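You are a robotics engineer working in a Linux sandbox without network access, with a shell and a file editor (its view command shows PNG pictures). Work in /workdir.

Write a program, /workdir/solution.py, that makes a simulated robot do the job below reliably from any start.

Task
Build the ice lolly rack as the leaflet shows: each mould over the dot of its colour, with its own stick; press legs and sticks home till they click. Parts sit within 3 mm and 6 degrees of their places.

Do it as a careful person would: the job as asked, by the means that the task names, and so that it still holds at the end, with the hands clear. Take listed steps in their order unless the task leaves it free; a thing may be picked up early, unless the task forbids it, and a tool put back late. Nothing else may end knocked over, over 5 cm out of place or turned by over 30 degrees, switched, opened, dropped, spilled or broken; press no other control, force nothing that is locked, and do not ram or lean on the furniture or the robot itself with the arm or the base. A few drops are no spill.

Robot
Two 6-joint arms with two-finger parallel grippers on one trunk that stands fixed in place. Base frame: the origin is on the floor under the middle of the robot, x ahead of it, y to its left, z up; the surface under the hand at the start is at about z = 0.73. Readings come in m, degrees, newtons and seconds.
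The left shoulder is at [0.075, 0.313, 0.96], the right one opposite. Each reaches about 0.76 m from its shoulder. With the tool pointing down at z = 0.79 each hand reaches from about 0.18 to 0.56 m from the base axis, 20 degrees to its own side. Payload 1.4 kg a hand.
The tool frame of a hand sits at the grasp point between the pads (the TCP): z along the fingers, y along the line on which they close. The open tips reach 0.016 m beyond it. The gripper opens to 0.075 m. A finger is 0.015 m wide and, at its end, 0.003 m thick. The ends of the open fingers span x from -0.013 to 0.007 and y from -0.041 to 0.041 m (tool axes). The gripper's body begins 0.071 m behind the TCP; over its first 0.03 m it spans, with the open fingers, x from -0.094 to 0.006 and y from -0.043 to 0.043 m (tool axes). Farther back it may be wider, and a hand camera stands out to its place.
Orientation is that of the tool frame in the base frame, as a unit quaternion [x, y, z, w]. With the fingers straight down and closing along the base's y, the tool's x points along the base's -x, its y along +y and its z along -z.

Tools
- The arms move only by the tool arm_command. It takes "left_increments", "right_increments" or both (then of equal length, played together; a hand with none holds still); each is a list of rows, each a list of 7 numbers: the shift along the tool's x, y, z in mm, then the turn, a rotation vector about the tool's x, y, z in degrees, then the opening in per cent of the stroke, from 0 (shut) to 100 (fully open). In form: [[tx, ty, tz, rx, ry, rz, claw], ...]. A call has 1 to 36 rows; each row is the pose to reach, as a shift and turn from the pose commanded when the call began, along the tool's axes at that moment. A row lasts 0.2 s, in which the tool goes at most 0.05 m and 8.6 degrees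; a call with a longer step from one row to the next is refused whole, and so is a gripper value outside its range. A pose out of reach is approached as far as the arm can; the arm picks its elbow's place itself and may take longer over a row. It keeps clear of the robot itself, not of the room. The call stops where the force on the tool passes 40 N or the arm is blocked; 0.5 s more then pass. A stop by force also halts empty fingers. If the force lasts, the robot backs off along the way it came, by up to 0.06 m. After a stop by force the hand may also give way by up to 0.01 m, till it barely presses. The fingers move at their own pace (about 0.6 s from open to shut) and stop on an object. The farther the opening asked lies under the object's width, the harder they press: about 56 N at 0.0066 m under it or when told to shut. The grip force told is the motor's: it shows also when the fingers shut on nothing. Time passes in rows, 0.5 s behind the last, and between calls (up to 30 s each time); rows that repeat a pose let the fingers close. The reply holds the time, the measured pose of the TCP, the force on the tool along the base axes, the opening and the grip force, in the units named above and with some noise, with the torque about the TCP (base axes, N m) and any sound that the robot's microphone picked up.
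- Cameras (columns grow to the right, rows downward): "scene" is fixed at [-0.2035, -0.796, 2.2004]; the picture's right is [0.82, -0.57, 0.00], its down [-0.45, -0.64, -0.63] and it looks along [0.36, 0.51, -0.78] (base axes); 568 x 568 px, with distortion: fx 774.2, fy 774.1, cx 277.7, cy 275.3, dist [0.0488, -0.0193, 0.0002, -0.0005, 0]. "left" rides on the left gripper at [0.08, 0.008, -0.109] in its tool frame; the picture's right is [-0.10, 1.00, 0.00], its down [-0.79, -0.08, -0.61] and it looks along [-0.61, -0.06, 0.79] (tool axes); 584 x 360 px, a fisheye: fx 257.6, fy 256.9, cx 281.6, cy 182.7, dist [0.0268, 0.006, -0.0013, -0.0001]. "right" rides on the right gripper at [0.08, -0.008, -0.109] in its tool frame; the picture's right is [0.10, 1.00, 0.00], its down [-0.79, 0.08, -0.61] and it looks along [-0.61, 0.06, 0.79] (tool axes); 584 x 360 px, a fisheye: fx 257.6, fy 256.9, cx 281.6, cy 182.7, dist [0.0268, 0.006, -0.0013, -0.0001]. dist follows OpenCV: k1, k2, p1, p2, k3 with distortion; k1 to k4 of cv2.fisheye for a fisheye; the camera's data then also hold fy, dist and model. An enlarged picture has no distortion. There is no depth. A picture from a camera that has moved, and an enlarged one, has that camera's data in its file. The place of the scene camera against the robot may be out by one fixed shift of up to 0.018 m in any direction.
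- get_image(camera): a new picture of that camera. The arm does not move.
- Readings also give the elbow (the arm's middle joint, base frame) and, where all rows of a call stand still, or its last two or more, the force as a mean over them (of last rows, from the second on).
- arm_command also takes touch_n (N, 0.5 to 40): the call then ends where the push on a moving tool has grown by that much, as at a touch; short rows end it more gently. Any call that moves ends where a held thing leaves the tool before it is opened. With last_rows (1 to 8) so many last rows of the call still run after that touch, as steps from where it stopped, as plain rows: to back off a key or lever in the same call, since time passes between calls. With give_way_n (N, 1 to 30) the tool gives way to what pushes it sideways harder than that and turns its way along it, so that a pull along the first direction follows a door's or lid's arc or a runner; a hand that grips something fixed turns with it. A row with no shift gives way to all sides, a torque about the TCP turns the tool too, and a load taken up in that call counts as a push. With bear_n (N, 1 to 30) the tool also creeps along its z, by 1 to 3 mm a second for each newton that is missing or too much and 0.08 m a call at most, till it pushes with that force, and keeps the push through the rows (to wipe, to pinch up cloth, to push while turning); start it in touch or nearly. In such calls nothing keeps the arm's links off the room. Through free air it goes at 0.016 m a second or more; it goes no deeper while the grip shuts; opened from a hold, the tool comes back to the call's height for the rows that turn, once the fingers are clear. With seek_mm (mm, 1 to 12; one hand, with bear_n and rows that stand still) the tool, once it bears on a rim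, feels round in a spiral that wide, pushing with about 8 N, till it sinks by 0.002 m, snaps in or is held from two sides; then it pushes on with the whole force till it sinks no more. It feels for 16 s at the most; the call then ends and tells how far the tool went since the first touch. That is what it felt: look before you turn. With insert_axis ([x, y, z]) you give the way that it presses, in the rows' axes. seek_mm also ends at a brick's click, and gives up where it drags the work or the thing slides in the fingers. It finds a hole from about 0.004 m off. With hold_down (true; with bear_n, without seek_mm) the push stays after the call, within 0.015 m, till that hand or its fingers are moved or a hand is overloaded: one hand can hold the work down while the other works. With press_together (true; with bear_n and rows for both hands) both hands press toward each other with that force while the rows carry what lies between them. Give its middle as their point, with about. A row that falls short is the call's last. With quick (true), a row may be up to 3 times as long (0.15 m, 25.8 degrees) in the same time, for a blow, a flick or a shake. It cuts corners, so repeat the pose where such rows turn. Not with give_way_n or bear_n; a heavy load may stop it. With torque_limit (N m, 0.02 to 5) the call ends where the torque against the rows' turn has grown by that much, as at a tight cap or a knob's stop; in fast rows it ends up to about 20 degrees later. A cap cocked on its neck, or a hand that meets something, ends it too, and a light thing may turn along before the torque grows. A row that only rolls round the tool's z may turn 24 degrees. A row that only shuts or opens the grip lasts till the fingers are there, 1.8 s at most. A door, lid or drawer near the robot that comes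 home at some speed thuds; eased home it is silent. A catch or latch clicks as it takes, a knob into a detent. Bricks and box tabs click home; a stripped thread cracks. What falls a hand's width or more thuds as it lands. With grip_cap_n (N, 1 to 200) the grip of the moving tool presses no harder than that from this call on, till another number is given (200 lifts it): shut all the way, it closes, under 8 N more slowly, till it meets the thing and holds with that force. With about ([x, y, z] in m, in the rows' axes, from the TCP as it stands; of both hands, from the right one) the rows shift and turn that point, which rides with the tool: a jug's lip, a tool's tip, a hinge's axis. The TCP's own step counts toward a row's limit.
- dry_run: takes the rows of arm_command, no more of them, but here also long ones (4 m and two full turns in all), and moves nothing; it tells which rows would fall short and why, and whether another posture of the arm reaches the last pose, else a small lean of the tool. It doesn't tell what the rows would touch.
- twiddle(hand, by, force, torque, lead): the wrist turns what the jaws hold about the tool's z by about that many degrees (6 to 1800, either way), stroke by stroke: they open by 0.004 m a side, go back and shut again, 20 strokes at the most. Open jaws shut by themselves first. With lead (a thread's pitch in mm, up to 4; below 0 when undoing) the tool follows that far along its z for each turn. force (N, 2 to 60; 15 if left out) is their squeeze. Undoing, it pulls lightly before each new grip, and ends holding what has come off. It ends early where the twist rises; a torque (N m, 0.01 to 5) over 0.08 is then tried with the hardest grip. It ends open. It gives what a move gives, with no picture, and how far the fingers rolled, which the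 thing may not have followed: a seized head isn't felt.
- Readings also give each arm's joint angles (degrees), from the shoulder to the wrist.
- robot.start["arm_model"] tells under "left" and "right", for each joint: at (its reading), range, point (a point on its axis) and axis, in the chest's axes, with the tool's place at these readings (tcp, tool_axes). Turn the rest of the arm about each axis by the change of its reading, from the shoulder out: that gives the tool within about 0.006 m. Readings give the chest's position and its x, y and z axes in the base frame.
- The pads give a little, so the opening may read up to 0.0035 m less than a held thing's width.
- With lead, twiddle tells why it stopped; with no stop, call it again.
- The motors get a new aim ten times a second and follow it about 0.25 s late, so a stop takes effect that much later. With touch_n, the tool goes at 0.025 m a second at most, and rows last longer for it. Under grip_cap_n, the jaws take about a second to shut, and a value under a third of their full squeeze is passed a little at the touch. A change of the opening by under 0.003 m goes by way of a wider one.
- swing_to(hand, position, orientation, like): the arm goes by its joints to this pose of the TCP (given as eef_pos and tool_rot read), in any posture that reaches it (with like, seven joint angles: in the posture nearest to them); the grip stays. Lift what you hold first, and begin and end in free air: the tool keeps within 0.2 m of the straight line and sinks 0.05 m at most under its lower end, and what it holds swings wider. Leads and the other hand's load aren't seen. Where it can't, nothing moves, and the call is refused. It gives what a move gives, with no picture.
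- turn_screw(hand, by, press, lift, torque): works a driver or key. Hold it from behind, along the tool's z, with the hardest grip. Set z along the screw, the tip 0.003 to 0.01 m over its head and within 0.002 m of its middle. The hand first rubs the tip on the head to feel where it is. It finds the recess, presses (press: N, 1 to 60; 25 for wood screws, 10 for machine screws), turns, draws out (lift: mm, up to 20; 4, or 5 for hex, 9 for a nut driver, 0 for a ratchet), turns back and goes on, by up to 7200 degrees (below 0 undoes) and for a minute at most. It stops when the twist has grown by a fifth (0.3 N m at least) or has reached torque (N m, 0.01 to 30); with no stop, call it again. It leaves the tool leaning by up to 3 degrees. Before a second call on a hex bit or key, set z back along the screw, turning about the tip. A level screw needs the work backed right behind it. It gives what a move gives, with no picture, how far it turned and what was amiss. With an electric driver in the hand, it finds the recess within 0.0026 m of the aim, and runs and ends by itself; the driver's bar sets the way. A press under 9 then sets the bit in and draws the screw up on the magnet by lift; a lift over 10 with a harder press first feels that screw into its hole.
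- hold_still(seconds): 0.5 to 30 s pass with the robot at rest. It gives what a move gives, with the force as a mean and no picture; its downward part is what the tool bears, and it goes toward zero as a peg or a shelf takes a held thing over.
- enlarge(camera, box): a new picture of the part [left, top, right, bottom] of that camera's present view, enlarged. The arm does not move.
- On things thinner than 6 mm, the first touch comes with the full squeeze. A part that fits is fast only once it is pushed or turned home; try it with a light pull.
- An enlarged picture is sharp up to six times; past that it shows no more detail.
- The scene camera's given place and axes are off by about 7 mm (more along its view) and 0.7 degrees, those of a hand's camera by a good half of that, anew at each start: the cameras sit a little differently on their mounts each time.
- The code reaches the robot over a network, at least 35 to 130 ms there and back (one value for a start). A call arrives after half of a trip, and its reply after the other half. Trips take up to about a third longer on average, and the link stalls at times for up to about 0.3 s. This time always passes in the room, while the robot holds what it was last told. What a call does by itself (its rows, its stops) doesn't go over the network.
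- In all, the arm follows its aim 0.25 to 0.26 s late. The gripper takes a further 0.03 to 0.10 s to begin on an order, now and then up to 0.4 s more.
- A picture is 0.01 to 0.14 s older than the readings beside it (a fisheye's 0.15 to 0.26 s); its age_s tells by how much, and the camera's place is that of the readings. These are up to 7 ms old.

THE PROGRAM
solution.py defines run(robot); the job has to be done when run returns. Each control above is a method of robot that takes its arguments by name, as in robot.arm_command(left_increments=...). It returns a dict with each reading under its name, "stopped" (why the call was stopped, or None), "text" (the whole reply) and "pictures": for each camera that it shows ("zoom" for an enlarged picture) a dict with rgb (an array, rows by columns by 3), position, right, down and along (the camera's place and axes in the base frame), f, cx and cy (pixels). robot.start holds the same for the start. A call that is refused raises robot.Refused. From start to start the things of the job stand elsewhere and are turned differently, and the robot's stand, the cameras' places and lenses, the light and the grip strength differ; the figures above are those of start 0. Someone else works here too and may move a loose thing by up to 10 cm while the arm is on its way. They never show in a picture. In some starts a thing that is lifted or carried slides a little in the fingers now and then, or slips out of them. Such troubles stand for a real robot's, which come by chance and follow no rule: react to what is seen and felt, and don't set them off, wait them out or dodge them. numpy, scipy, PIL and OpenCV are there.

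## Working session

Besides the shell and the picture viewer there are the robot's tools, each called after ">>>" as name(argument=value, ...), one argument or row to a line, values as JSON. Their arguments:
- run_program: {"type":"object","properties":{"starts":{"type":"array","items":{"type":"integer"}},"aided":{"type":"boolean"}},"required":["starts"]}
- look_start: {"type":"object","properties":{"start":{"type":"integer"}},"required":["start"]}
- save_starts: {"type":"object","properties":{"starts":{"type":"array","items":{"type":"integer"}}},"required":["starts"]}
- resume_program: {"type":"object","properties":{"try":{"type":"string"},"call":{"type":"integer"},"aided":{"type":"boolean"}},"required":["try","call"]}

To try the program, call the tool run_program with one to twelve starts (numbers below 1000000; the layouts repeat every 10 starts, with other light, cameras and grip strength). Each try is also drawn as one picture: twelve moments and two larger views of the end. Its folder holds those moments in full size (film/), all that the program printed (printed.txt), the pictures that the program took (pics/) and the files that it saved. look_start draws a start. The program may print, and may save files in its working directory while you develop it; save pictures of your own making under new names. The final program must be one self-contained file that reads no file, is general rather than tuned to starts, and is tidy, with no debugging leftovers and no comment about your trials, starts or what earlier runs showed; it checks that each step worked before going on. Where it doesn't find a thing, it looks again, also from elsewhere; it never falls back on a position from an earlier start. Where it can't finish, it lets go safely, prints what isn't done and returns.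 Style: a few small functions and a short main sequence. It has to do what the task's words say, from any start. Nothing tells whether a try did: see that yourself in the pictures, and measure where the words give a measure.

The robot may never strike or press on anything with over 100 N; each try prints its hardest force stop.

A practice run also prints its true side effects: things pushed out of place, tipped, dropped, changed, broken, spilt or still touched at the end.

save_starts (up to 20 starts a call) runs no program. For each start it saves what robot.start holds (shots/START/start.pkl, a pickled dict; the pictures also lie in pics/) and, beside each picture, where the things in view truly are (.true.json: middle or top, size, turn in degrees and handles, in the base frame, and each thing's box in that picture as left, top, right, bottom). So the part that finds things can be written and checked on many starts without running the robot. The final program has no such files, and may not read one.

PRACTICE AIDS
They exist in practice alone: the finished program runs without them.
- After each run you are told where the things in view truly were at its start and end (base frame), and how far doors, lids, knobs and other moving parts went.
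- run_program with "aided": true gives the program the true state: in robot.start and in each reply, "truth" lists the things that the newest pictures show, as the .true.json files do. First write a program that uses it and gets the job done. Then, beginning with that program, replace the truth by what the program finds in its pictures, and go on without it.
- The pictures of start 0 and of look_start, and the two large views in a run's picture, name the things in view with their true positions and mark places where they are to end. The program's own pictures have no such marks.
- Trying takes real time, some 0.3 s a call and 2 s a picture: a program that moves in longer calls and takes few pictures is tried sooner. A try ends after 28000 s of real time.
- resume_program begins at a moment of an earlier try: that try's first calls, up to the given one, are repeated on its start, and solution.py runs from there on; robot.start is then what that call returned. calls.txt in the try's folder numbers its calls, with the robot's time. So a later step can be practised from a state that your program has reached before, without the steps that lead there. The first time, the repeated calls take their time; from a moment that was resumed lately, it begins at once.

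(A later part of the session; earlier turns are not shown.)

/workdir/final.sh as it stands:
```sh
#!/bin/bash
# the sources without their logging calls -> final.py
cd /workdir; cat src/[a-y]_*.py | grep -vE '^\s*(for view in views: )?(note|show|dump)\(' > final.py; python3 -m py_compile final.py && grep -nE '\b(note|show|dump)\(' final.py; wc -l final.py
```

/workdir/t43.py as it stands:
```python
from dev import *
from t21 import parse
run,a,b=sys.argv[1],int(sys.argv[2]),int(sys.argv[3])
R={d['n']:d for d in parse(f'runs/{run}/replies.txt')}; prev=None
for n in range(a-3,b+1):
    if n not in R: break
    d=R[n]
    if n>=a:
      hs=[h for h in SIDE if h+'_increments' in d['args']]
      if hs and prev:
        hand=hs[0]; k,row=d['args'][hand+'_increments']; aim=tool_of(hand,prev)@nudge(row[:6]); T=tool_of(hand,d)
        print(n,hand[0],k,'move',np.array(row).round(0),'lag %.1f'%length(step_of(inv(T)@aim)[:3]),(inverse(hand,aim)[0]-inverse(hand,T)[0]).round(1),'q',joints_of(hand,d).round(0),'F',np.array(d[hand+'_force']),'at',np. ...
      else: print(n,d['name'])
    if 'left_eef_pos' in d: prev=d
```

>>> run_program(
  starts=[203,213,223,208,218,228,238,248],
  aided=true,
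)

```text
start 203: the program ran to its end; ended at 361 s after 215 calls; force stops 0; side effects: none; picture: runs/031_start203/film.png
truly, at the start (base frame, m): drip pan middle [0.305, -0.334, 0.752], turned 85.0 degrees; rack plate middle [0.33, 0.04, 0.756], turned -90.0 degrees; lolly mould middle [0.614, 0.493, 0.775], turned -7.0 degrees; lolly mould middle [0.503, 0.413, 0.754], turned -96.0 degrees; lolly mould middle [0.599, 0.299, 0.782], turned 13.0 degrees; lolly mould middle [0.393, 0.435, 0.781], turned -53.0 degrees; lolly mould middle [0.55, 0.019, 0.781], turned -70.0 degrees; lolly mould middle [0.46, 0.329, 0.781], turned 137.0 degrees; rack leg middle [0.375, 0.375, 0.791], turned -90.0 degrees; rack leg middle [0.375, 0.295, 0.791], turned -90.0 degrees; lolly stick middle [0.483, -0.285, 0.758], turned -167.0 degrees; lolly stick middle [0.398, -0.144, 0.758], turned -156.0 degrees; lolly stick middle [0.471, -0.437, 0.756], turned -172.0 degrees; lolly stick middle [0.536, -0.089, 0.758], turned 50.0 degrees; lolly stick middle [0.468, -0.169, 0.758], turned -161.0 degrees; lolly stick middle [0.477, -0.358, 0.758], turned 35.0 degrees
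truly, at the end (base frame, m): drip pan middle [0.305, -0.334, 0.752], turned 85.0 degrees; rack plate middle [0.33, 0.04, 0.756], turned -90.0 degrees; lolly mould middle [0.615, 0.493, 0.775], turned -7.0 degrees; lolly mould middle [0.403, -0.23, 0.754], turned 143.0 degrees; lolly mould middle [0.599, 0.299, 0.782], turned 13.0 degrees; lolly mould middle [0.393, 0.435, 0.781], turned -53.0 degrees; lolly mould middle [0.55, 0.019, 0.781], turned -70.0 degrees; lolly mould middle [0.421, -0.345, 0.762], turned -16.0 degrees; rack leg middle [0.375, 0.375, 0.791], turned -90.0 degrees; rack leg middle [0.375, 0.295, 0.791], turned -90.0 degrees; lolly stick middle [0.491, -0.285, 0.758], turned -164.0 degrees; lolly stick middle [0.398, -0.144, 0.758], turned -156.0 degrees; lolly stick middle [0.471, -0.437, 0.756], turned -172.0 degrees; lolly stick middle [0.536, -0.089, 0.758], turned 50.0 degrees; lolly stick middle [0.468, -0.169, 0.758], turned -161.0 degrees; lolly stick middle [0.477, -0.358, 0.758], turned 38.0 degrees
SUCCESS 1

start 213: the program ran to its end; ended at 350 s after 208 calls; force stops 0; side effects: none; picture: runs/031_start213/film.png
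truly, at the start (base frame, m): drip pan middle [0.305, -0.334, 0.752], turned 85.0 degrees; rack plate middle [0.33, 0.04, 0.756], turned -90.0 degrees; lolly mould middle [0.614, 0.493, 0.775], turned -7.0 degrees; lolly mould middle [0.503, 0.413, 0.754], turned -96.0 degrees; lolly mould middle [0.599, 0.299, 0.782], turned 13.0 degrees; lolly mould middle [0.393, 0.435, 0.781], turned -53.0 degrees; lolly mould middle [0.55, 0.019, 0.781], turned -70.0 degrees; lolly mould middle [0.46, 0.329, 0.781], turned 137.0 degrees; rack leg middle [0.375, 0.375, 0.791], turned -90.0 degrees; rack leg middle [0.375, 0.295, 0.791], turned -90.0 degrees; lolly stick middle [0.483, -0.285, 0.758], turned -166.0 degrees; lolly stick middle [0.398, -0.144, 0.758], turned -156.0 degrees; lolly stick middle [0.471, -0.436, 0.756], turned -172.0 degrees; lolly stick middle [0.536, -0.088, 0.758], turned 50.0 degrees; lolly stick middle [0.468, -0.169, 0.758], turned -161.0 degrees; lolly stick middle [0.477, -0.357, 0.758], turned 35.0 degrees
truly, at the end (base frame, m): drip pan middle [0.305, -0.334, 0.752], turned 85.0 degrees; rack plate middle [0.33, 0.04, 0.756], turned -90.0 degrees; lolly mould middle [0.614, 0.493, 0.775], turned -7.0 degrees; lolly mould middle [0.374, 0.094, 0.766], turned 161.0 degrees; lolly mould middle [0.599, 0.299, 0.782], turned 13.0 degrees; lolly mould middle [0.393, 0.435, 0.781], turned -53.0 degrees; lolly mould middle [0.55, 0.019, 0.781], turned -70.0 degrees; lolly mould middle [0.382, -0.232, 0.781], turned 20.0 degrees; rack leg middle [0.375, 0.375, 0.791], turned -90.0 degrees; rack leg middle [0.375, 0.295, 0.791], turned -90.0 degrees; lolly stick middle [0.483, -0.285, 0.758], turned -167.0 degrees; lolly stick middle [0.398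, -0.144, 0.758], turned -156.0 degrees; lolly stick middle [0.471, -0.436, 0.756], turned -172.0 degrees; lolly stick middle [0.536, -0.088, 0.758], turned 50.0 degrees; lolly stick middle [0.468, -0.169, 0.758], turned -161.0 degrees; lolly stick middle [0.477, -0.357, 0.758], turned 35.0 degrees
SUCCESS 1

start 223: the program ran to its end; ended at 496 s after 273 calls; force stops 0; side effects: none; picture: runs/031_start223/film.png
truly, at the start (base frame, m): drip pan middle [0.305, -0.334, 0.752], turned 85.0 degrees; rack plate middle [0.33, 0.04, 0.756], turned -90.0 degrees; lolly mould middle [0.614, 0.493, 0.775], turned -7.0 degrees; lolly mould middle [0.503, 0.413, 0.754], turned -96.0 degrees; lolly mould middle [0.599, 0.299, 0.782], turned 13.0 degrees; lolly mould middle [0.393, 0.435, 0.781], turned -53.0 degrees; lolly mould middle [0.55, 0.019, 0.781], turned -70.0 degrees; lolly mould middle [0.46, 0.329, 0.781], turned 137.0 degrees; rack leg middle [0.375, 0.375, 0.791], turned -90.0 degrees; rack leg middle [0.375, 0.295, 0.791], turned -90.0 degrees; lolly stick middle [0.483, -0.285, 0.758], turned -166.0 degrees; lolly stick middle [0.398, -0.144, 0.758], turned -156.0 degrees; lolly stick middle [0.471, -0.436, 0.756], turned -172.0 degrees; lolly stick middle [0.536, -0.088, 0.758], turned 50.0 degrees; lolly stick middle [0.468, -0.169, 0.758], turned -161.0 degrees; lolly stick middle [0.477, -0.357, 0.758], turned 35.0 degrees
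truly, at the end (base frame, m): drip pan middle [0.305, -0.334, 0.752], turned 85.0 degrees; rack plate middle [0.33, 0.04, 0.756], turned -90.0 degrees; lolly mould middle [0.614, 0.493, 0.775], turned -7.0 degrees; lolly mould middle [0.385, -0.001, 0.781], turned 16.0 degrees; lolly mould middle [0.599, 0.299, 0.782], turned 13.0 degrees; lolly mould middle [0.393, 0.435, 0.781], turned -53.0 degrees; lolly mould middle [0.388, -0.273, 0.754], turned 75.0 degrees; rack leg middle [0.375, 0.375, 0.791], turned -90.0 degrees; rack leg middle [0.375, 0.295, 0.791], turned -90.0 degrees; lolly stick middle [0.483, -0.285, 0.758], turned -167.0 degrees; lolly stick middle [0.398, -0.144, 0.758], turned -156.0 degrees; lolly stick middle [0.471, -0.436, 0.756], turned -172.0 degrees; lolly stick middle [0.536, -0.088, 0.758], turned 50.0 degrees; lolly stick middle [0.468, -0.169, 0.758], turned -161.0 degrees; lolly stick middle [0.477, -0.357, 0.758], turned 35.0 degrees; lolly rack foot middle [0.455, 0.04, 0.749], turned -90.0 degrees
the left hand is caught on something.
SUCCESS 1

start 208: the program ran to its end; ended at 675 s after 361 calls; force stops 0; side effects: none; picture: runs/031_start208/film.png
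truly, at the start (base frame, m): drip pan middle [0.423, -0.466, 0.752], turned -70.0 degrees; rack plate middle [0.38, -0.06, 0.756], turned -90.0 degrees; lolly mould middle [0.68, 0.236, 0.77], turned -38.0 degrees; lolly mould middle [0.74, 0.398, 0.743], turned 14.0 degrees; lolly mould middle [0.38, 0.139, 0.781], turned -120.0 degrees; lolly mould middle [0.466, 0.336, 0.781], turned -112.0 degrees; lolly mould middle [0.532, 0.256, 0.781], turned 1.0 degrees; lolly mould middle [0.605, 0.326, 0.784], turned -146.0 degrees; rack leg middle [0.425, 0.275, 0.791], turned -90.0 degrees; rack leg middle [0.425, 0.195, 0.791], turned -90.0 degrees; lolly stick middle [0.591, -0.016, 0.758], turned 45.0 degrees; lolly stick middle [0.546, -0.539, 0.747], turned -66.0 degrees; lolly stick middle [0.348, -0.221, 0.759], turned 28.0 degrees; lolly stick middle [0.535, -0.389, 0.758], turned 168.0 degrees; lolly stick middle [0.624, -0.059, 0.758], turned -85.0 degrees; lolly stick middle [0.548, -0.473, 0.75], turned 90.0 degrees
truly, at the end (base frame, m): drip pan middle [0.423, -0.466, 0.752], turned -70.0 degrees; rack plate middle [0.38, -0.06, 0.756], turned -90.0 degrees; lolly mould middle [0.528, -0.282, 0.762], turned 3.0 degrees; lolly mould middle [0.384, -0.272, 0.754], turned -76.0 degrees; lolly mould middle [0.38, 0.139, 0.781], turned -120.0 degrees; lolly mould middle [0.466, 0.336, 0.781], turned -112.0 degrees; lolly mould middle [0.532, 0.256, 0.781], turned 1.0 degrees; lolly mould middle [0.448, -0.304, 0.754], turned -108.0 degrees; rack leg middle [0.425, 0.275, 0.791], turned -90.0 degrees; rack leg middle [0.425, 0.195, 0.791], turned -90.0 degrees; lolly stick middle [0.591, -0.016, 0.758], turned 45.0 degrees; lolly stick middle [0.546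, -0.539, 0.747], turned -66.0 degrees; lolly stick middle [0.348, -0.221, 0.759], turned 28.0 degrees; lolly stick middle [0.535, -0.389, 0.758], turned 168.0 degrees; lolly stick middle [0.624, -0.059, 0.758], turned -85.0 degrees; lolly stick middle [0.548, -0.473, 0.75], turned 90.0 degrees
the red mould is caught on something.
neither hand can get at the orange mould.
the orange mould is not seen well in the hand.
SUCCESS 3

start 218: the program ran to its end; ended at 506 s after 296 calls; force stops 0; side effects: none; picture: runs/031_start218/film.png
truly, at the start (base frame, m): drip pan middle [0.423, -0.466, 0.752], turned -70.0 degrees; rack plate middle [0.38, -0.06, 0.756], turned -90.0 degrees; lolly mould middle [0.68, 0.236, 0.77], turned -38.0 degrees; lolly mould middle [0.74, 0.398, 0.743], turned 14.0 degrees; lolly mould middle [0.38, 0.139, 0.781], turned -120.0 degrees; lolly mould middle [0.466, 0.336, 0.781], turned -112.0 degrees; lolly mould middle [0.532, 0.256, 0.781], turned 1.0 degrees; lolly mould middle [0.605, 0.326, 0.784], turned -146.0 degrees; rack leg middle [0.425, 0.275, 0.791], turned -90.0 degrees; rack leg middle [0.425, 0.195, 0.791], turned -90.0 degrees; lolly stick middle [0.591, -0.016, 0.758], turned 45.0 degrees; lolly stick middle [0.546, -0.539, 0.747], turned -66.0 degrees; lolly stick middle [0.348, -0.221, 0.759], turned 28.0 degrees; lolly stick middle [0.535, -0.389, 0.758], turned 168.0 degrees; lolly stick middle [0.624, -0.059, 0.758], turned -85.0 degrees; lolly stick middle [0.548, -0.473, 0.75], turned 90.0 degrees
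truly, at the end (base frame, m): drip pan middle [0.423, -0.466, 0.752], turned -70.0 degrees; rack plate middle [0.38, -0.058, 0.756], turned -91.0 degrees; lolly mould middle [0.5, -0.277, 0.762], turned -115.0 degrees; lolly mould middle [0.436, -0.095, 0.761], turned -18.0 degrees; lolly mould middle [0.38, 0.139, 0.781], turned -120.0 degrees; lolly mould middle [0.466, 0.336, 0.781], turned -112.0 degrees; lolly mould middle [0.532, 0.256, 0.781], turned 1.0 degrees; lolly mould middle [0.422, -0.27, 0.754], turned -124.0 degrees; rack leg middle [0.425, 0.275, 0.791], turned -90.0 degrees; rack leg middle [0.425, 0.195, 0.791], turned -90.0 degrees; lolly stick middle [0.591, -0.016, 0.758], turned 45.0 degrees; lolly stick middle [0.546, -0.539, 0.747], turned -66.0 degrees; lolly stick middle [0.348, -0.221, 0.759], turned 28.0 degrees; lolly stick middle [0.535, -0.389, 0.758], turned 168.0 degrees; lolly stick middle [0.624, -0.059, 0.758], turned -85.0 degrees; lolly stick middle [0.548, -0.473, 0.75], turned 90.0 degrees
SUCCESS 1

start 228: the program ran to its end; ended at 513 s after 301 calls; force stops 0; side effects: none; picture: runs/031_start228/film.png
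truly, at the start (base frame, m): drip pan middle [0.423, -0.466, 0.752], turned -70.0 degrees; rack plate middle [0.38, -0.06, 0.756], turned -90.0 degrees; lolly mould middle [0.68, 0.236, 0.77], turned -38.0 degrees; lolly mould middle [0.74, 0.398, 0.743], turned 14.0 degrees; lolly mould middle [0.38, 0.139, 0.781], turned -120.0 degrees; lolly mould middle [0.466, 0.336, 0.781], turned -112.0 degrees; lolly mould middle [0.532, 0.256, 0.781], turned 1.0 degrees; lolly mould middle [0.605, 0.326, 0.784], turned -146.0 degrees; rack leg middle [0.425, 0.275, 0.791], turned -90.0 degrees; rack leg middle [0.425, 0.195, 0.791], turned -90.0 degrees; lolly stick middle [0.591, -0.016, 0.758], turned 45.0 degrees; lolly stick middle [0.546, -0.539, 0.747], turned -66.0 degrees; lolly stick middle [0.348, -0.221, 0.759], turned 28.0 degrees; lolly stick middle [0.535, -0.389, 0.758], turned 168.0 degrees; lolly stick middle [0.624, -0.059, 0.758], turned -85.0 degrees; lolly stick middle [0.548, -0.473, 0.75], turned 90.0 degrees
truly, at the end (base frame, m): drip pan middle [0.423, -0.466, 0.752], turned -70.0 degrees; rack plate middle [0.38, -0.06, 0.756], turned -90.0 degrees; lolly mould middle [0.452, -0.255, 0.754], turned 77.0 degrees; lolly mould middle [0.391, -0.272, 0.754], turned -139.0 degrees; lolly mould middle [0.38, 0.139, 0.781], turned -120.0 degrees; lolly mould middle [0.466, 0.336, 0.781], turned -112.0 degrees; lolly mould middle [0.532, 0.256, 0.781], turned 1.0 degrees; lolly mould middle [0.503, -0.261, 0.781], turned 125.0 degrees; rack leg middle [0.425, 0.275, 0.791], turned -90.0 degrees; rack leg middle [0.425, 0.195, 0.791], turned -90.0 degrees; lolly stick middle [0.591, -0.016, 0.758], turned 45.0 degrees; lolly stick middle [0.546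, -0.539, 0.747], turned -66.0 degrees; lolly stick middle [0.348, -0.221, 0.759], turned 28.0 degrees; lolly stick middle [0.535, -0.389, 0.758], turned 168.0 degrees; lolly stick middle [0.624, -0.059, 0.758], turned -85.0 degrees; lolly stick middle [0.548, -0.474, 0.75], turned 90.0 degrees
the left hand is caught on something.
SUCCESS 2

start 238: the program ran to its end; ended at 508 s after 287 calls; force stops 0; side effects: none; picture: runs/031_start238/film.png
truly, at the start (base frame, m): drip pan middle [0.423, -0.466, 0.752], turned -70.0 degrees; rack plate middle [0.38, -0.06, 0.756], turned -90.0 degrees; lolly mould middle [0.68, 0.236, 0.77], turned -38.0 degrees; lolly mould middle [0.74, 0.398, 0.743], turned 14.0 degrees; lolly mould middle [0.38, 0.139, 0.781], turned -120.0 degrees; lolly mould middle [0.466, 0.336, 0.781], turned -112.0 degrees; lolly mould middle [0.532, 0.256, 0.781], turned 1.0 degrees; lolly mould middle [0.605, 0.326, 0.784], turned -146.0 degrees; rack leg middle [0.425, 0.275, 0.791], turned -90.0 degrees; rack leg middle [0.425, 0.195, 0.791], turned -90.0 degrees; lolly stick middle [0.591, -0.016, 0.758], turned 45.0 degrees; lolly stick middle [0.546, -0.539, 0.747], turned -66.0 degrees; lolly stick middle [0.348, -0.221, 0.759], turned 28.0 degrees; lolly stick middle [0.535, -0.389, 0.758], turned 168.0 degrees; lolly stick middle [0.624, -0.059, 0.758], turned -85.0 degrees; lolly stick middle [0.548, -0.473, 0.75], turned 90.0 degrees
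truly, at the end (base frame, m): drip pan middle [0.423, -0.466, 0.752], turned -70.0 degrees; rack plate middle [0.38, -0.06, 0.756], turned -90.0 degrees; lolly mould middle [0.414, -0.267, 0.754], turned 176.0 degrees; lolly mould middle [0.406, 0.025, 0.769], turned -1.0 degrees; lolly mould middle [0.38, 0.139, 0.781], turned -120.0 degrees; lolly mould middle [0.466, 0.336, 0.781], turned -112.0 degrees; lolly mould middle [0.532, 0.256, 0.781], turned 1.0 degrees; lolly mould middle [0.43, -0.124, 0.781], turned 165.0 degrees; rack leg middle [0.425, 0.275, 0.791], turned -90.0 degrees; rack leg middle [0.425, 0.195, 0.791], turned -90.0 degrees; lolly stick middle [0.591, -0.016, 0.758], turned 45.0 degrees; lolly stick middle [0.546, -0.539, 0.747], turned -66.0 degrees; lolly stick middle [0.348, -0.221, 0.759], turned 28.0 degrees; lolly stick middle [0.535, -0.389, 0.758], turned 168.0 degrees; lolly stick middle [0.624, -0.059, 0.758], turned -85.0 degrees; lolly stick middle [0.548, -0.473, 0.75], turned 90.0 degrees
the left hand is caught on something.
SUCCESS 2

start 248: the program ran to its end; ended at 490 s after 266 calls; force stops 0; side effects: none; picture: runs/031_start248/film.png
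truly, at the start (base frame, m): drip pan middle [0.423, -0.466, 0.752], turned -70.0 degrees; rack plate middle [0.38, -0.06, 0.756], turned -90.0 degrees; lolly mould middle [0.68, 0.236, 0.77], turned -38.0 degrees; lolly mould middle [0.74, 0.398, 0.743], turned 14.0 degrees; lolly mould middle [0.38, 0.139, 0.781], turned -120.0 degrees; lolly mould middle [0.466, 0.336, 0.781], turned -112.0 degrees; lolly mould middle [0.532, 0.256, 0.781], turned 1.0 degrees; lolly mould middle [0.605, 0.326, 0.784], turned -146.0 degrees; rack leg middle [0.425, 0.275, 0.791], turned -90.0 degrees; rack leg middle [0.425, 0.195, 0.791], turned -90.0 degrees; lolly stick middle [0.591, -0.016, 0.758], turned 45.0 degrees; lolly stick middle [0.546, -0.539, 0.747], turned -66.0 degrees; lolly stick middle [0.348, -0.221, 0.759], turned 28.0 degrees; lolly stick middle [0.535, -0.389, 0.758], turned 168.0 degrees; lolly stick middle [0.624, -0.059, 0.758], turned -85.0 degrees; lolly stick middle [0.548, -0.473, 0.75], turned 90.0 degrees
truly, at the end (base frame, m): drip pan middle [0.423, -0.466, 0.752], turned -70.0 degrees; rack plate middle [0.38, -0.06, 0.756], turned -90.0 degrees; lolly mould middle [0.493, -0.301, 0.762], turned -115.0 degrees; lolly mould middle [0.449, -0.03, 0.767], turned -14.0 degrees; lolly mould middle [0.38, 0.139, 0.781], turned -120.0 degrees; lolly mould middle [0.466, 0.336, 0.781], turned -112.0 degrees; lolly mould middle [0.532, 0.256, 0.781], turned 1.0 degrees; lolly mould middle [0.394, -0.244, 0.762], turned 134.0 degrees; rack leg middle [0.425, 0.275, 0.791], turned -90.0 degrees; rack leg middle [0.425, 0.195, 0.791], turned -90.0 degrees; lolly stick middle [0.591, -0.016, 0.758], turned 45.0 degrees; lolly stick middle [0.546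, -0.539, 0.747], turned -66.0 degrees; lolly stick middle [0.348, -0.221, 0.759], turned 28.0 degrees; lolly stick middle [0.535, -0.389, 0.758], turned 168.0 degrees; lolly stick middle [0.624, -0.059, 0.758], turned -85.0 degrees; lolly stick middle [0.548, -0.473, 0.75], turned 90.0 degrees
SUCCESS 1
```

```bash
cd /workdir; for s in 203 213 223 208 218 228 238 248; do echo "--- $s"; sed -n '/===== orange/,$p' runs/031_start$s/log.txt | grep -E "=====|TROUBLE|try |shove|gripped| at |SUCC|HEARD|watch" | cut -c1-200; done; grep -h "TROUBLE" -B4 runs/031_start223/log.txt | cut -c1-200 | head -20
```

```text
--- 203
#175 t290 r537 c56 ===== orange 1 0 [ 45.3  348.53  -4.36  86.05  -3.73  -6.08] 
#183 t304 r552 c57 at [ 45.16 347.71  -3.79  84.66  -4.96  -4.47] 
#183 t304 r561 c62 try left [np.float64(3.4479645926898708), np.float64(3.2312491977699858)] [  1.     0.     3.96  14.01 211.61  12.61  -3.37  -0.53   4.82] 0 
#197 t329 r582 c63 gripped [-0.41  0.13 -0.01  0.13 -0.02  0.08] 0.0403 0.0385 
#202 t335 r590 c63 watch 0.8485 5.047 [  0.33  -0.05   6.14  -3.09 -14.48   2.08] 0.0403 [005]
#202 t335 r590 c63 SUCCESS [ 0.36 61.29] 
--- 213
#175 t293 r534 c50 ===== orange 1 0 [ 45.24 348.39  -2.54  84.55  -3.35  -5.58] 
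#183 t305 r547 c50 at [ 46.29 347.36  -2.67  85.15  -5.25  -3.73] 
#183 t305 r551 c55 try left [np.float64(3.9555559351949525), np.float64(3.60532044551047)] [  1.     0.     4.76  15.01 231.65  11.42  -3.75   1.62   5.82] 0 
#194 t326 r571 c55 gripped [-0.26 -0.8  -0.64  0.16  0.05 -0.04] 0.0394 0.0385 
#200 t334 r581 c55 watch 0.9808 2.374 [ 1.76 -1.2   1.98 -6.91 -7.35 -0.53] 0.0397 [005]
#200 t334 r581 c55 SUCCESS [ 0.57 69.65] 
--- 223
#239 t431 r742 c82 ===== orange 1 0 [  51.53  387.26   -2.55 -128.58 -120.68   -3.64] 
#248 t448 r763 c83 at [ 45.5  348.25  -1.82  83.54  -3.54  -5.27] 
#248 t448 r770 c87 try left [np.float64(4.049499718513114), np.float64(3.838370603600273)] [  1.     0.     5.06  13.33 210.51  13.3   -2.37  -2.59   5.46] 0 
#257 t467 r791 c88 gripped [-0.6  -0.73  0.22  0.05 -0.1   0.08] 0.0397 0.0385 
#264 t476 r805 c88 watch 1 8.435 [-0.61 -0.33  4.49 -2.62 -1.75  2.11] 0.0395 [011]
#264 t476 r805 c88 SUCCESS [ 0.28 53.52] 
--- 208
#252 t434 r742 c80 ===== orange 1 0 [251.8  462.81  -7.72  63.84  95.53  61.46] 
#261 t453 r763 c82 at [258.73 462.57 -17.88  59.61  75.6   81.73] 
#261 t453 r815 c131 try left [np.float64(10.098778431619026), np.float64(7.663614207487096)] [  1.     1.     5.35 -55.43 312.9  -15.41  -7.99   6.16   3.66] 0 
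#261 t453 r816 c132 try left [np.float64(10.098778431619026), np.float64(7.663614207487096)] [  1.     1.     5.35 -55.43 312.9  -15.41  -7.99   6.16   3.66] 0.005 
#261 t453 r817 c133 TROUBLE neither hand can get at the orange mould 
#261 t453 r817 c134 ===== orange 2 1 [258.73 462.57 -17.88  59.61  75.6   81.73] 
#267 t490 r848 c134 at [256.38 463.44 -15.26  59.11  75.28  82.36] 
#267 t490 r853 c138 try left [np.float64(9.954564408108968), np.float64(7.519400183977038)] [  1.     1.     5.84 -53.97 312.95 -15.42  -7.01   6.42  -5.56] 0 
#267 t490 r854 c139 try left [np.float64(11.306846618420622), np.float64(8.723097279367371)] [  1.     1.     9.82   0.41 322.46  -1.15  19.21  -2.78   3.04] 0 
#281 t516 r889 c140 gripped [ 1.23  0.09  0.2  -0.04 -0.15 -0.05] 0.0462 0.0485 
#297 t533 r929 c141 watch 0.3077 10.95 [-0.48 -0.41  8.02  0.55 -0.09 -0.44] 0.0461 [012]
#297 t533 r929 c141 TROUBLE the orange mould is not seen well in the hand 
#311 t562 r980 c142 ===== orange 3 1 [-118.43 -245.92   12.52   90.29  -52.74   21.04] 
#320 t581 r1011 c143 at [-118.   -241.48   -2.67   83.88   -0.38   -1.52] 
#320 t581 r1021 c153 try right [np.float64(1.7190547322065104), np.float64(0.8135560424106334)] [  1.     0.     3.23 -42.08 219.32   2.84   2.    -0.41   0.42] 0 
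#330 t608 r1057 c153 gripped [-0.46 -0.24 -0.32  0.08  0.19 -0.27] 0.0357 0.0365 
#334 t612 r1071 c153 watch 0.9206 2.607 [-0.14 -0.48  0.26 -1.57  1.13 -1.2 ] 0.0357 [016]
#339 t624 r1098 c155 watch 0.6875 1.693 [-1.74 -0.43 -0.62 -1.57 -1.71 -1.01] 0.0357 [017]
#343 t634 r1122 c157 watch 0.7173 1.265 [ 0.09 -0.41 -0.48 -1.42  1.08 -0.87] 0.0354 [018]
#346 t640 r1139 c160 watch 0.6652 0.8505 [ 1.75 -1.56 -0.25  0.45  2.95  0.48] 0.0354 [019]
#349 t647 r1156 c163 watch 0.7195 0.7433 [ 1.96 -2.82 -0.89 -1.07 -0.1  -4.2 ] 0.0354 [020]
#349 t647 r1156 c163 SUCCESS [83.45  2.44] 
--- 218
#217 t358 r602 c55 ===== orange 1 0 [257.88 463.8  -14.1   67.46  84.91  75.38] 
#226 t376 r621 c56 at [257.84 463.3  -16.54  59.59  75.98  82.  ] 
#227 t408 r733 c110 shove left 13.64 [-24.75 -24.75   0.  ] [24.33 15.26 15.25] [ 0.8   0.2  -0.56] 
#260 t451 r783 c117 try left [np.float64(4.7270440432679255), np.float64(2.2662583137867918)] [  1.     1.     7.68 -40.85 304.48   1.35   0.56   2.1    0.58] 0 
#277 t478 r814 c117 gripped [ 1.4   0.08  0.4  -0.03  0.03 -0.01] 0.0335 0.0365 
#282 t483 r829 c117 watch 0.6316 6.896 [-10.48  -0.06  -0.93  -0.38   4.26   0.42] 0.0335 [009]
#282 t483 r829 c117 SUCCESS [ 50.9  118.17] 
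--- 228
#226 t361 r600 c58 ===== orange 1 0 [258.9  464.36 -15.34  68.98  85.81  75.48] 
#235 t377 r619 c58 at [258.52 463.03 -16.18  59.44  75.93  81.59] 
#236 t409 r731 c113 shove left 13.92 [-24.75 -24.75   0.  ] [21.2  15.68 14.74] [ 0.81  0.14 -0.56] 
#259 t436 r760 c114 TROUBLE the left hand is caught on something 
#272 t456 r785 c115 ===== orange 2 1 [233.77 438.28 -16.18  59.44  75.93  81.59] 
#279 t470 r800 c116 at [231.76 438.03 -15.04  59.14  74.82  80.78] 
#279 t470 r806 c122 try left [np.float64(4.842415541077392), np.float64(2.381629811596259)] [  1.     1.     7.2  -39.69 303.72  -0.16  -0.9    0.77  -4.36] 0 
#287 t488 r833 c122 gripped [ 0.3   1.25  0.26 -0.08 -0.1   0.2 ] 0.0353 0.0365 
#293 t495 r849 c122 watch 1 6.854 [-2.94 -0.1  -1.   -1.39  3.22  0.31] 0.0353 [010]
#293 t495 r849 c122 SUCCESS [ 86.01 117.99] 
--- 238
#209 t348 r559 c55 ===== orange 1 0 [258.33 464.39 -15.64  62.2   77.25  82.05] 
#217 t361 r572 c56 at [258.89 462.89 -15.71  59.87  76.17  82.06] 
#218 t393 r652 c107 shove left 12.46 [-24.75 -24.75   0.  ] [23.67 15.54 14.44] [ 0.8   0.2  -0.56] 
#240 t424 r687 c107 TROUBLE the left hand is caught on something 
#253 t445 r715 c109 ===== orange 2 1 [234.14 438.14 -15.71  59.87  76.17  82.06] 
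#261 t461 r734 c110 at [226.73 435.71 -13.71  57.22  77.55  83.92] 
#261 t461 r749 c118 try left [np.float64(4.679095654023536), np.float64(2.2183099245424023)] [  1.     1.     6.91 -33.86 304.14   2.14  -1.07  -5.16  -1.02] 0 
#273 t486 r772 c118 gripped [ 0.5   0.42  0.92 -0.11  0.12  0.11] 0.0357 0.0365 
#279 t493 r783 c118 watch 0.9643 4.747 [-0.44 -0.73  1.36 -2.32  0.48  0.56] 0.0357 [009]
#279 t493 r783 c118 SUCCESS [ 77.51 116.53] 
--- 248
#209 t360 r614 c65 ===== orange 1 0 [227.34 454.76  32.48  -8.28 -21.45   3.39] 
#218 t377 r635 c67 at [256.7  465.14 -13.8   59.14  75.93  81.65] 
#219 t409 r749 c125 shove left 12.6 [-24.75 -24.75   0.  ] [20.8  17.24 15.39] [ 0.67  0.57 -0.48] 
#243 t449 r793 c131 try left [np.float64(5.16608570291617), np.float64(2.7309214787842393)] [  1.     1.     6.83 -53.05 301.81   0.84   3.29  -1.09   1.08] 0 
#254 t468 r818 c131 gripped [-0.25  0.35 -0.15 -0.35 -0.04 -0.02] 0.0348 0.0345 
#258 t473 r831 c131 watch 0.8197 5.361 [ 7.75 -0.41 -0.39  0.35 -5.06 -1.46] 0.0348 [009]
#258 t473 r831 c131 SUCCESS [ 56.16 120.84] 
#154 t270 r534 c60 try left [np.float64(0.8130852929344343), np.float64(0.649955310207893)] [  0.     0.    12.   -16.   142.76   0.     0.     0.     0.  ] 0 
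#158 t279 r542 c60 pre-grasp 0.9499 [ 0.91  0.7  -0.21 -0.02 -0.6  -0.92] [002]
#165 t289 r551 c60 gripped [-0.15 -0.06 -0.56 -0.16 -0.08 -0.27] 0.0279 0.0305 
#178 t311 r583 c61 held up 0.01084 10.25 0.01024 7 
#179 t312 r585 c61 TROUBLE the left hand is caught on something 
```

```bash
cd /workdir && ./final.sh && cat src/f_arm.py
```

```text
2208 final.py


# ---------------------------------------------------------------- one arm, placed in the room by its own camera

class Trouble(Exception):
    """A step that did not work."""


class NoWay(Trouble):
    """A move that can't be planned."""


class Snag(Trouble):
    """A move that something was in the way of."""


STROKE, PLAY, MOST_LAG = 0.075, 0.1, 0.09
# An arm's errors: six joint offsets, six joints' give under weight, the shoulder's pose and the camera's pose.
USUAL_ERRORS = np.r_[[0] * 6, 0, 0.045, 0.025, 0.35, 0.7, 0.7, 0, 0, 0, 0, -1, 0, [0] * 6]
ERROR_SPREAD = np.r_[1, 1, 1, 3, 3, 3, 0.01, 0.01, 0.01, 0.08, 0.12, 0.3, 30, 30, 10, 0.7, 0.7, 5, [4] * 3, [0.4] * 3]


class Arm:
    def __init__(self, room, hand):
        self.room, self.hand = room, hand
        self.errors, self.sightings, self.white = USUAL_ERRORS, [], np.full(3, 230, np.float32)
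        self.opening, self.load, self.in_hand = STROKE, None, None
        start = room.robot.start
        self.aim, self.swivel = tool_of(hand, start), joints_of(hand, start)[0]
        self.mount = inv(self.aim) @ camera_of(start["pictures"][hand])
        self.fisheye = View(start["pictures"][hand], pose())

    # ---- where the arm is

    @property
    def read(self):
        """The joint angles as the motors tell them."""
        reply = self.room.reply
        return (joints_of(self.hand, reply) + inverse(self.hand, tool_of(self.hand, reply))[0]) / 2

    @property
    def geared(self):
        """The angles read, but for the first joint, which trails its motor by the play of its gear."""
        return np.r_[self.swivel, self.read[1:]]

    def slack(self, q, errors):
        """What the joints' errors, their give and their play add to the angles."""
        torques = weight_torques(self.hand, q)
        return errors[:6] + errors[6:12] * torques + PLAY * np.tanh(torques / 0.05) * (0, 0, 0, 1, 1, 0)

    def footing(self, errors):
        """The robot's frame in the room, as this arm's shoulder has it."""
        shoulder = pose(SHOULDER[self.hand])
        return self.room.robot_pose @ shoulder @ nudge(errors[12:18]) @ inv(shoulder)

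    def camera_at(self, read, errors):
        return self.footing(errors) @ forward(self.hand, read + self.slack(read, errors)) @ self.mount @ nudge(errors[18:])

    @property
    def q(self):
        """The true joint angles, with what the gears give under the arm's weight and its push."""
        read = self.read
        return self.geared + self.slack(read, self.errors) - self.errors[6:12] * (inverse(self.hand, self.aim)[0] - read) / JOINT_GIVE

    @property
    def tool(self):
        return self.tool_at(self.q)

    @property
    def width(self):
        return self.room.reply[self.hand + "_opening"]

    def tool_at(self, q):
        return self.footing(self.errors) @ forward(self.hand, q)

    def solve(self, T):
        """The joint angles for tool poses in the room, and how many degrees they have to spare."""
        return inverse(self.hand, inv(self.footing(self.errors)) @ T, self.errors[:6])

    def calibrate(self):
        """Fit the arm's errors to all the camera poses from which it has seen the base."""
        read, seen, weight = (np.array(column) for column in zip(*self.sightings))

        def misses(x):
            off = step_of(self.camera_at(read, USUAL_ERRORS + x * ERROR_SPREAD) @ inv(seen))
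            return np.r_[(weight @ off[..., None]).ravel(), x]

        x = least_squares(misses, (self.errors - USUAL_ERRORS) / ERROR_SPREAD, loss="soft_l1", f_scale=3).x
        self.errors = USUAL_ERRORS + x * ERROR_SPREAD

    def balls(self, q=None, opening=None):
        """The arm's body as balls, for one posture or several."""
        q = self.q if q is None else q
        frames = self.footing(self.errors) @ np.array(link_frames(self.hand, q))
        fingers = finger_pair(self.width if opening is None else opening)
        return np.concatenate([carry_balls(frames[-1], fingers), carry_balls(frames[-1], np.vstack([PALM, CAMERA[self.hand]]))]
                              + [carry_balls(frames[k], balls) for k, balls in LINK_BALLS.items()], -2)

    @property
    def other(self):
        return next(arm for arm in self.room.arms if arm is not self)

    def room_for(self, q, most=0.03):
        """How far the arm and what it holds keep from everything else in these postures."""
        balls = self.balls(q, max(self.opening, self.width))
        if self.load:
            balls = np.concatenate([balls, carry_balls(self.tool_at(q) @ self.in_hand, self.load.shape.balls)], -2)
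        return clearance(balls, self.room.things(self.load) + self.room.stand, self.other.balls(), most)

    def guard_room(self, q):
        """How far the hand keeps from the stand as the robot's own guard reckons it: by the readings, and as if wide open."""
        read = forward(self.hand, q - self.slack(q, self.errors))
        return clearance(hand_balls(read, STROKE + 0.008), [(pose(), STAND)], most=0.02)

    def spare(self, T):
        """What tool poses have to spare: degrees to the joints' ends, or mm to the robot's guard."""
        q, spare = self.solve(T)
        if (spare > 0).any():
            spare[spare > 0] = np.minimum(spare[spare > 0], 1000 * self.guard_room(q[spare > 0]))
        return spare

    # ---- moves

    def command(self, aims):
        """Send the motors through poses of the tool that lie a row apart."""
        claw = 100 * np.clip(self.opening / STROKE, 0, 1)
        for k in range(0, len(aims), 18):
            rows = [[round(float(value), 3) for value in (*row, claw)] for row in step_of(inv(self.aim) @ aims[k:k + 18])]
            reply = self.room.call("arm_command", **{self.hand + "_increments": rows})
            self.aim = self.aim @ nudge(rows[-1][:6])
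            way, end = inverse(self.hand, aims[k:k + 18])[0][:, 0], self.read[0]
            for angle in (*way[np.abs(way - end) > 0.5], end):
                self.swivel = np.clip(self.swivel, angle - PLAY, angle + PLAY)
            if reply["stopped"] or "out of reach" in reply["text"]:
                note("STOPPED", self.hand, reply["stopped"], self.width)
                self.take_aim()
                if self.load and self.opening == 0 and (self.width < 0.001 or "left the tool" in reply["text"]):
                    self.lose()
                if reply["stopped"]:
                    raise Snag(f"the {self.hand} arm was stopped: {reply['stopped']}")
                raise NoWay(f"the {self.hand} arm falls short")

    def take_aim(self):
        """Count the next moves from where the arm is, so that it keeps the lag that it has."""
        self.aim = tool_of(self.hand, self.room.reply)

    def lose(self):
        """Note that the load has fallen, and look for it under the hand next."""
        part, self.load = self.load, None
        T = self.tool @ self.in_hand
        part.pose, part.score = shifted(T, -carry(T, part.shape.middle) * Z), 0.0
        raise Trouble(f"the {part.name} has left the hand")

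    def follow(self, postures):
        """Go through postures that lie a row apart."""
        aims = forward(self.hand, postures - self.slack(postures - self.slack(postures, self.errors), self.errors))
        self.command(np.vstack([line(a, b, 0.045, 8.4) for a, b in zip([self.aim, *aims], [*aims, aims[-1]])]))

    def trace(self, poses, step=0.01):
        """Move the tool straight from pose to pose."""
        corners = [self.tool, *poses]
        self.follow(self.solve(np.vstack([line(a, b, step) for a, b in zip(corners, corners[1:])]))[0])

    def settle(self, T, within):
        """Make up for the joints' friction, so that the tool gets to a pose. Tells if nothing is in its way."""
        lag = pose()
        for tries_left in range(7, -1, -1):
            miss, aim, force = gap(self.tool, T)[0], self.aim, length(self.room.reply[self.hand + "_force"])
            self.take_aim()
            lag = inv(self.aim) @ aim @ lag
            if miss < max(within, 0.0045 - 0.0009 * tries_left):
                break
            if not tries_left or length(lag[:3, 3]) > (0.008 if force > 9 else 0.021):
                note("held up", miss, force, length(lag[:3, 3]), tries_left)
                self.aim = self.aim @ lag
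                self.trace([self.tool])
                return miss < 0.0045
            self.trace([T])
        return True

    def thread(self, poses, step=0.036):
        """Move the tool from pose to pose, the more exactly the less room it has. Tells if nothing was in its way."""
        for T in np.vstack([line(a, b, step, 90) for a, b in zip([self.tool, *poses], poses)]):
            self.trace([T], 0.008)
            if not self.settle(T, max(0.5 * self.room_for(self.solve(T[None])[0])[0], 0.0012)):
                return False
        return True

    def push(self, T, point, force, rows):
        """Aim so far beyond the pose T that, held up there, a point of the tool's frame pushes with a force."""
        q, aim = self.solve(T)[0], inverse(self.hand, self.aim)[0]
        beyond = (JOINT_GIVE + self.errors[6:12]) * push_torques(self.hand, q, point, force @ self.footing(self.errors)[:3, :3])
        beyond /= max(gap(self.tool_at(q + beyond), T)[0] / MOST_LAG, 1)
        self.follow(np.linspace(aim + self.slack(aim, self.errors), q + beyond, rows + 1)[1:])

    def set_opening(self, opening):
        self.opening = min(opening, STROKE)
        with contextlib.suppress(NoWay):
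            self.command(np.array([self.aim] * 3))

    def sweep(self, a, b):
        """Postures, a row apart, along the straight way of the joints."""
        way = np.linspace(a, b, int(np.abs(b - a).max()) + 2)
        far, angle = gap(*(forward(self.hand, part) for part in (way[:-1], way[1:])))
        rows = np.r_[0, np.cumsum(np.maximum(far / 0.028, angle / 7).clip(0.1))]
        share = np.interp(np.linspace(0, rows[-1], int(rows[-1]) + 2), rows, np.linspace(0, 1, len(way)))
        return a + share[1:, None] * (b - a)

    def route(self, goal, margin):
        """Postures that lead to the goal without touching anything, by two turning points at the most."""
        start = self.q
        ends = np.array([start, goal])
        end_room, end_place = self.room_for(ends, margin), self.tool_at(ends)[:, :3, 3]
        end_spare = self.spare(self.tool_at(ends)).min()

        def clear(a, b):
            way = np.linspace(a, b, 2 * len(self.sweep(a, b)) + 1)
            poses = self.tool_at(way)
            least = np.minimum((end_room - 0.003 + 0.15 * cdist(poses[:, :3, 3], end_place)).min(1), margin)
            return all(self.spare(poses) > min(end_spare - 0.5, 2)) and all(self.room_for(way, margin) >= least)

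        if clear(start, goal):
            return [goal]
        random = self.room.random
        points = np.linspace(start, goal, 600) + random.normal(size=(600, 6)) * random.uniform(5, 45, (600, 1))
        points = points[self.solve(self.tool_at(points))[1] > 5]
        points = points[(self.room_for(points, margin) >= margin) & (points > JOINT_MIN + 8).all(1)
                        & (points < JOINT_MAX - 8).all(1) & (points[:, 2] > 30)]
        firsts, lasts = [], []
        for point in points[np.argsort(cdist(points, ends).sum(1))][:120]:
            first, last = clear(start, point), clear(point, goal)
            if first and last:
                return [point, goal]
            firsts, lasts = firsts + [point] * first, lasts + [point] * last
        for first, last in sorted(((a, b) for a in firsts for b in lasts), key=lambda ab: length(ab[0] - ab[1]))[:80]:
            if clear(first, last):
                return [first, last, goal]
        raise NoWay(f"the {self.hand} arm finds no free way")

    def gets_to(self, T, opening):
        """Set the fingers to an opening, and tell if there is a free way to a tool pose then."""
        self.set_opening(opening)
        with contextlib.suppress(NoWay):
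            return bool(self.route(self.solve(T)[0], 0.02))
        return False

    def travel(self, goal, margin=0.02):
        """Go through free air to a posture, and back again over a stretch on which something holds the arm."""
        corners = [self.q] + self.route(goal, margin)
        way = np.vstack([corners[0]] + [self.sweep(a, b) for a, b in zip(corners, corners[1:])])
        for k in range(0, len(way) - 1, 17):
            stretch = way[k:k + 18]
            self.follow(stretch[1:])
            if gap(self.tool, self.tool_at(stretch[-1]))[0] > 0.018:
                self.follow(stretch[::-1])
                self.take_aim()
                raise Snag(f"something holds the {self.hand} arm back")
        self.take_aim()

    def park(self):
        goal = np.array([55 * SIDE[self.hand], -20, 100, 80, 0, 0.0])
        if np.abs(self.q - goal).max() > 10:
            self.travel(goal)

    # ---- looking

    def look(self, points=None):
        """A picture by the hand's camera: all of it, or enlarged round some points."""
        self.room.call("hold_still", seconds=0.5)
        if points is None:
            picture = self.room.call("get_image", camera=self.hand)["pictures"][self.hand]
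        else:
            pixels, size = self.fisheye.lens(carry(inv(self.camera_at(self.geared, self.errors)), points)), self.fisheye.size
            low, high = pixels.min(0).clip(0, size - 60), pixels.max(0)
            frame = [int(value) for value in (*low, *high.clip(low + 60, size))]
            picture = self.room.call("enlarge", camera=self.hand, box=frame)["pictures"]["zoom"]
        return self.view_of(picture)

    def sees(self, points):
        """Whether most of the points lie in the camera's field."""
        pixels = self.fisheye.lens(carry(inv(self.camera_at(self.geared, self.errors)), points))
        return ((pixels > 0) & (pixels < self.fisheye.size)).all(1).mean() > 0.6

    def view_of(self, picture):
        return View(picture, self.camera_at(self.geared, self.errors), np.vstack([self.balls(), self.other.balls()]), self.white)

    def lookouts(self, middle, distances, margin, steepness, stray=0.0):
        """Free postures with the camera aimed at a point past the fingers, and the camera's places.

        stray is how far to the sides of the picture the point may be.
        """
        random, turns = self.room.random, np.tile(ANY_TURNS, (3, 1, 1))
        sight = unit(CLEAR_SIGHT + stray * random.uniform(-1, 1, (len(turns), 3)) * (0.3, 1, 0))
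        sight = (turns[:, :3, :3] @ sight[..., None])[..., 0]
        turns, sight = (column[sight[:, 2] < -steepness] for column in (turns, sight))
        eyes = middle - sight * random.uniform(*distances, (len(turns), 1))
        q, spare = self.solve(shifted(turns, eyes - turns[:, :3, :3] @ self.mount[:3, 3]))
        keep = random.permutation(np.flatnonzero(spare > 6))[:600]
        keep = keep[self.room_for(q[keep], margin) >= margin] if len(keep) else keep
        return q[keep], eyes[keep]


ANY_TURNS = np.array([pose(turn=R) for R in Rotation.random(9000, 1).as_matrix()])
CLEAR_SIGHT = unit(np.array([-0.28, 0, 1]))
```

```bash
cd /workdir && sed -n '/shove left/,/===== orange 2/p' runs/031_start228/log.txt | cut -c1-200; sed -n '/shove left/,/===== orange 2/p' runs/031_start238/log.txt | cut -c1-200; python3 t43.py 031_start228 240 272 | cut -c1-200
```

```text
#236 t409 r731 c113 shove left 13.92 [-24.75 -24.75   0.  ] [21.2  15.68 14.74] [ 0.81  0.14 -0.56] 
#258 t435 r759 c114 held up 0.03087 1.319 0.02899 7 
#259 t436 r760 c114 TROUBLE the left hand is caught on something 
#260 t438 r762 c114 held up 0.02503 3.102 0.02343 7 
#272 t456 r785 c115 find rack 0.984 [007]
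#272 t456 r785 c115 board [-0.71 -0.76  0.    0.    0.   -0.13] 
#272 t456 r785 c115 ===== orange 2 1 [233.77 438.28 -16.18  59.44  75.93  81.59] 
#218 t393 r652 c107 shove left 12.46 [-24.75 -24.75   0.  ] [23.67 15.54 14.44] [ 0.8   0.2  -0.56] 
#239 t423 r686 c107 held up 0.02512 3.953 0.02381 7 
#240 t424 r687 c107 TROUBLE the left hand is caught on something 
#242 t427 r691 c108 held up 0.007837 2.912 0.02424 6 
#253 t445 r715 c109 find rack 0.9249 [006]
#253 t445 r715 c109 board [-0.89 -0.46  0.    0.    0.   -0.05] 
#253 t445 r715 c109 ===== orange 2 1 [234.14 438.14 -15.71  59.87  76.17  82.06] 
240 l 5 move [13. -5. 26.  0. -0.  0.  4.] lag 0.3 [ 0.   0.  -0.3  0.7  0.2  0.2] q [ 4. 75. 51. -2. -6. 79.] F [ 9.2 -0.1 -2.9] at [0.75 0.41 0.79] 
241 l 5 move [13. -4. 26.  0. -0.  0.  4.] lag 1.7 [ 0.2  0.6 -1.4  1.1  0.2  0.1] q [ 5. 85. 36.  4. -4. 80.] F [-3.2 -0.7  0.2] at [0.77 0.42 0.77] 
242 l 2 move [ 1. -0.  1.  0. -0.  0.  4.] lag 0.7 [-0.1 -0.   0.3 -0.5 -0.4 -0.1] q [ 5. 86. 34.  6. -4. 80.] F [-1.4 -0.9  1.1] at [0.77 0.42 0.77] 
243 l 2 move [-0. -1.  0. -0.  0. -0.  4.] lag 1.5 [-0.  -0.6  1.3 -0.6 -0.  -0. ] q [ 5. 86. 33.  6. -4. 80.] F [ 0.3 -0.4  0. ] at [0.77 0.42 0.77] 
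244 l 2 move [ 0. -1. -1.  0.  0. -0.  4.] lag 1.1 [-0.1 -0.3  0.2  0.4 -0.2 -0.1] q [ 5. 86. 34.  5. -4. 80.] F [ 1.8 -0.3 -0.3] at [0.77 0.42 0.77] 
245 l 3 move [ -8.  -9. -10.   0.   0.  -0.   4.] lag 4.5 [-0.3  0.3 -1.1  1.5  0.4 -0.3] q [ 5. 80. 46. -2. -5. 80.] F [ 3.8  0.4 -0.1] at [0.76 0.41 0.77] 
246 l 2 move [-4. -1.  0.  1. -0. -0.  4.] lag 1.8 [ 0.  -0.   0.6 -1.1  0.5 -0.1] q [ 4. 80. 45.  0. -5. 80.] F [-1.3  0.6  0.8] at [0.76 0.41 0.77] 
247 l 2 move [-1. -1.  1. -0. -1. -0.  4.] lag 1.4 [ 0.2 -0.1  0.4 -0.7  0.5  0.1] q [ 4. 80. 45.  0. -5. 79.] F [-13.7  -0.4   4.3] at [0.76 0.41 0.77] 
248 l 3 move [ -6.  -8. -10.  -0.  -0.  -0.   4.] lag 3.3 [-0.3 -0.2  0.1  1.  -0.7 -0.1] q [ 4. 77. 54. -6. -5. 79.] F [2.6 0.5 0.4] at [0.75 0.4  0.77] 
249 l 2 move [-1. -3. -1.  1.  1.  0.  4.] lag 1.9 [-0.   0.   0.1  0.2 -0.1  0.2] q [ 3. 76. 54. -5. -6. 79.] F [-0.3 -0.4  0. ] at [0.75 0.4  0.77] 
250 l 2 move [ 0. -2.  0.  0.  0.  0.  4.] lag 2.1 [ 0.   0.1  0.1 -0.1  0.  -0.2] q [ 3. 76. 53. -5. -6. 79.] F [ 8.6  1.3 -1.5] at [0.75 0.4  0.77] 
251 l 2 move [ 1. -2.  1.  0.  0. -0.  4.] lag 1.6 [ 0.1  0.2 -0.3  0.4  0.1 -0.1] q [ 3. 76. 54. -5. -6. 79.] F [3.  0.3 0.6] at [0.74 0.4  0.77] 
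252 l 2 move [ 1. -1.  1.  0.  0. -0.  4.] lag 1.3 [ 0.   0.1 -0.2  0.4  0.1 -0.1] q [ 3. 76. 54. -5. -6. 79.] F [-0.9  1.4  1.3] at [0.74 0.4  0.77] 
253 l 3 move [ -7. -10. -10.   0.   0.  -0.   4.] lag 2.9 [-0.1 -0.1  0.5 -0.1  0.   0.2] q [ 2. 74. 60. -8. -7. 78.] F [3.7 0.9 0.8] at [0.73 0.39 0.77] 
254 l 2 move [-1. -3. -0.  0. -0.  0.  4.] lag 1.6 [-0.   0.   0.2 -0.1  0.1 -0.1] q [ 2. 73. 60. -8. -7. 78.] F [-5.5  1.1  3.6] at [0.73 0.39 0.77] 
255 l 2 move [-0. -2.  0.  0. -0. -0.  4.] lag 1.9 [-0.   0.   0.3 -0.2  0.1 -0.1] q [ 2. 73. 60. -8. -7. 78.] F [ 1.5 -0.9  0.9] at [0.73 0.39 0.77] 
256 l 2 move [-0. -2.  0.  0. -0. -0.  4.] lag 1.6 [ 0.   0.  -0.1  0.4  0.2 -0.1] q [ 2. 73. 60. -9. -7. 78.] F [1.5 1.3 2.2] at [0.73 0.39 0.77] 
257 l 2 move [-0. -2.  0.  0. -0. -0.  4.] lag 1.6 [-0.   0.1  0.  -0.   0.  -0.2] q [ 2. 73. 60. -8. -7. 78.] F [2.5 1.1 0.8] at [0.73 0.39 0.77] 
258 l 5 move [ -2.  24. -17.   0.   0.  -0.   4.] lag 29.0 [ 0.2 -1.5  0.1 -2.7 -0.7  0.6] q [ 2. 71. 62. -2. -6. 78.] F [-1.1  0.7  0.2] at [0.72 0.39 0.77] 
259 l 2 move [  2. -30.   6.   5.   0.  -0.   4.] lag 24.8 [-0.1  1.3  0.3  1.8  0.1 -0.3] q [ 2. 71. 62. -2. -5. 77.] F [-1.7 -0.2  1.7] at [0.72 0.38 0.77] 
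260 l 5 move [-9. 25. -0.  1. -1. -0.  4.] lag 19.4 [ 0.  -0.7 -0.5 -1.7  0.   0.3] q [ 2. 74. 51. 10. -5. 77.] F [-2.4  1.9  0.5] at [0.73 0.38 0.77] 
261 l 2 move [  3. -24.   5.   4.   0.  -0.   4.] lag 22.8 [-0.   0.6  1.3  1.2  0.3 -0.2] q [ 2. 74. 50. 11. -4. 76.] F [3.8 0.8 1.5] at [0.73 0.38 0.77] 
262 l 18 move [-288. -124. -260.   20.  -21.   -1.    4.] lag 8.6 [-0.3 -0.5  0.8 -2.3 -2.3  0.7] q [-31.  37.  81.  28.   5.  48.] F [ 1.7 -0.8 -0.4] at [0.53 0.04 0.89] 
263 l 5 move [-32. -93. -39.   8.   0.   0.   4.] lag 0.2 [-0.  -0.1  0.2 -0.2 -0.1 -0.3] q [-40.  28.  90.  34.   6.  42.] F [ 1.6 -1.5  0.3] at [0.43 0.01 0.9 ] 
264 hold_still
265 enlarge
266 l 18 move [ -55.  -45.   20.  -29.   -2. -109.    4.] lag 2.0 [-0.3  0.4 -0.2 -0.  -0.6 -0. ] q [-50.  34.  81.  45. -22. -80.] F [-0.9  0.5  0.2] at [ 0.4  -0.06  0.9 ] 
267 l 5 move [ -5. -20.  -0.  -0.  -6. -26.   4.] lag 1.1 [ 0.  -0.1  0.4 -0.5  0.1  0.2] q [ -52.   36.   78.   48.  -29. -109.] F [-0.3  1.8 -0.6] at [ 0.41 -0.07  0.91] 
268 hold_still
269 enlarge
270 l 10 move [-131.  -24.   75.  -20.   47.  -23.    4.] lag 1.4 [ 0.3  0.7 -0.9  1.1  0.7  0.7] q [-17.  53.  57.  61.  31. -96.] F [-3.   0.8 -0.2] at [0.52 0.03 0.9 ] 
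271 hold_still
272 enlarge
```

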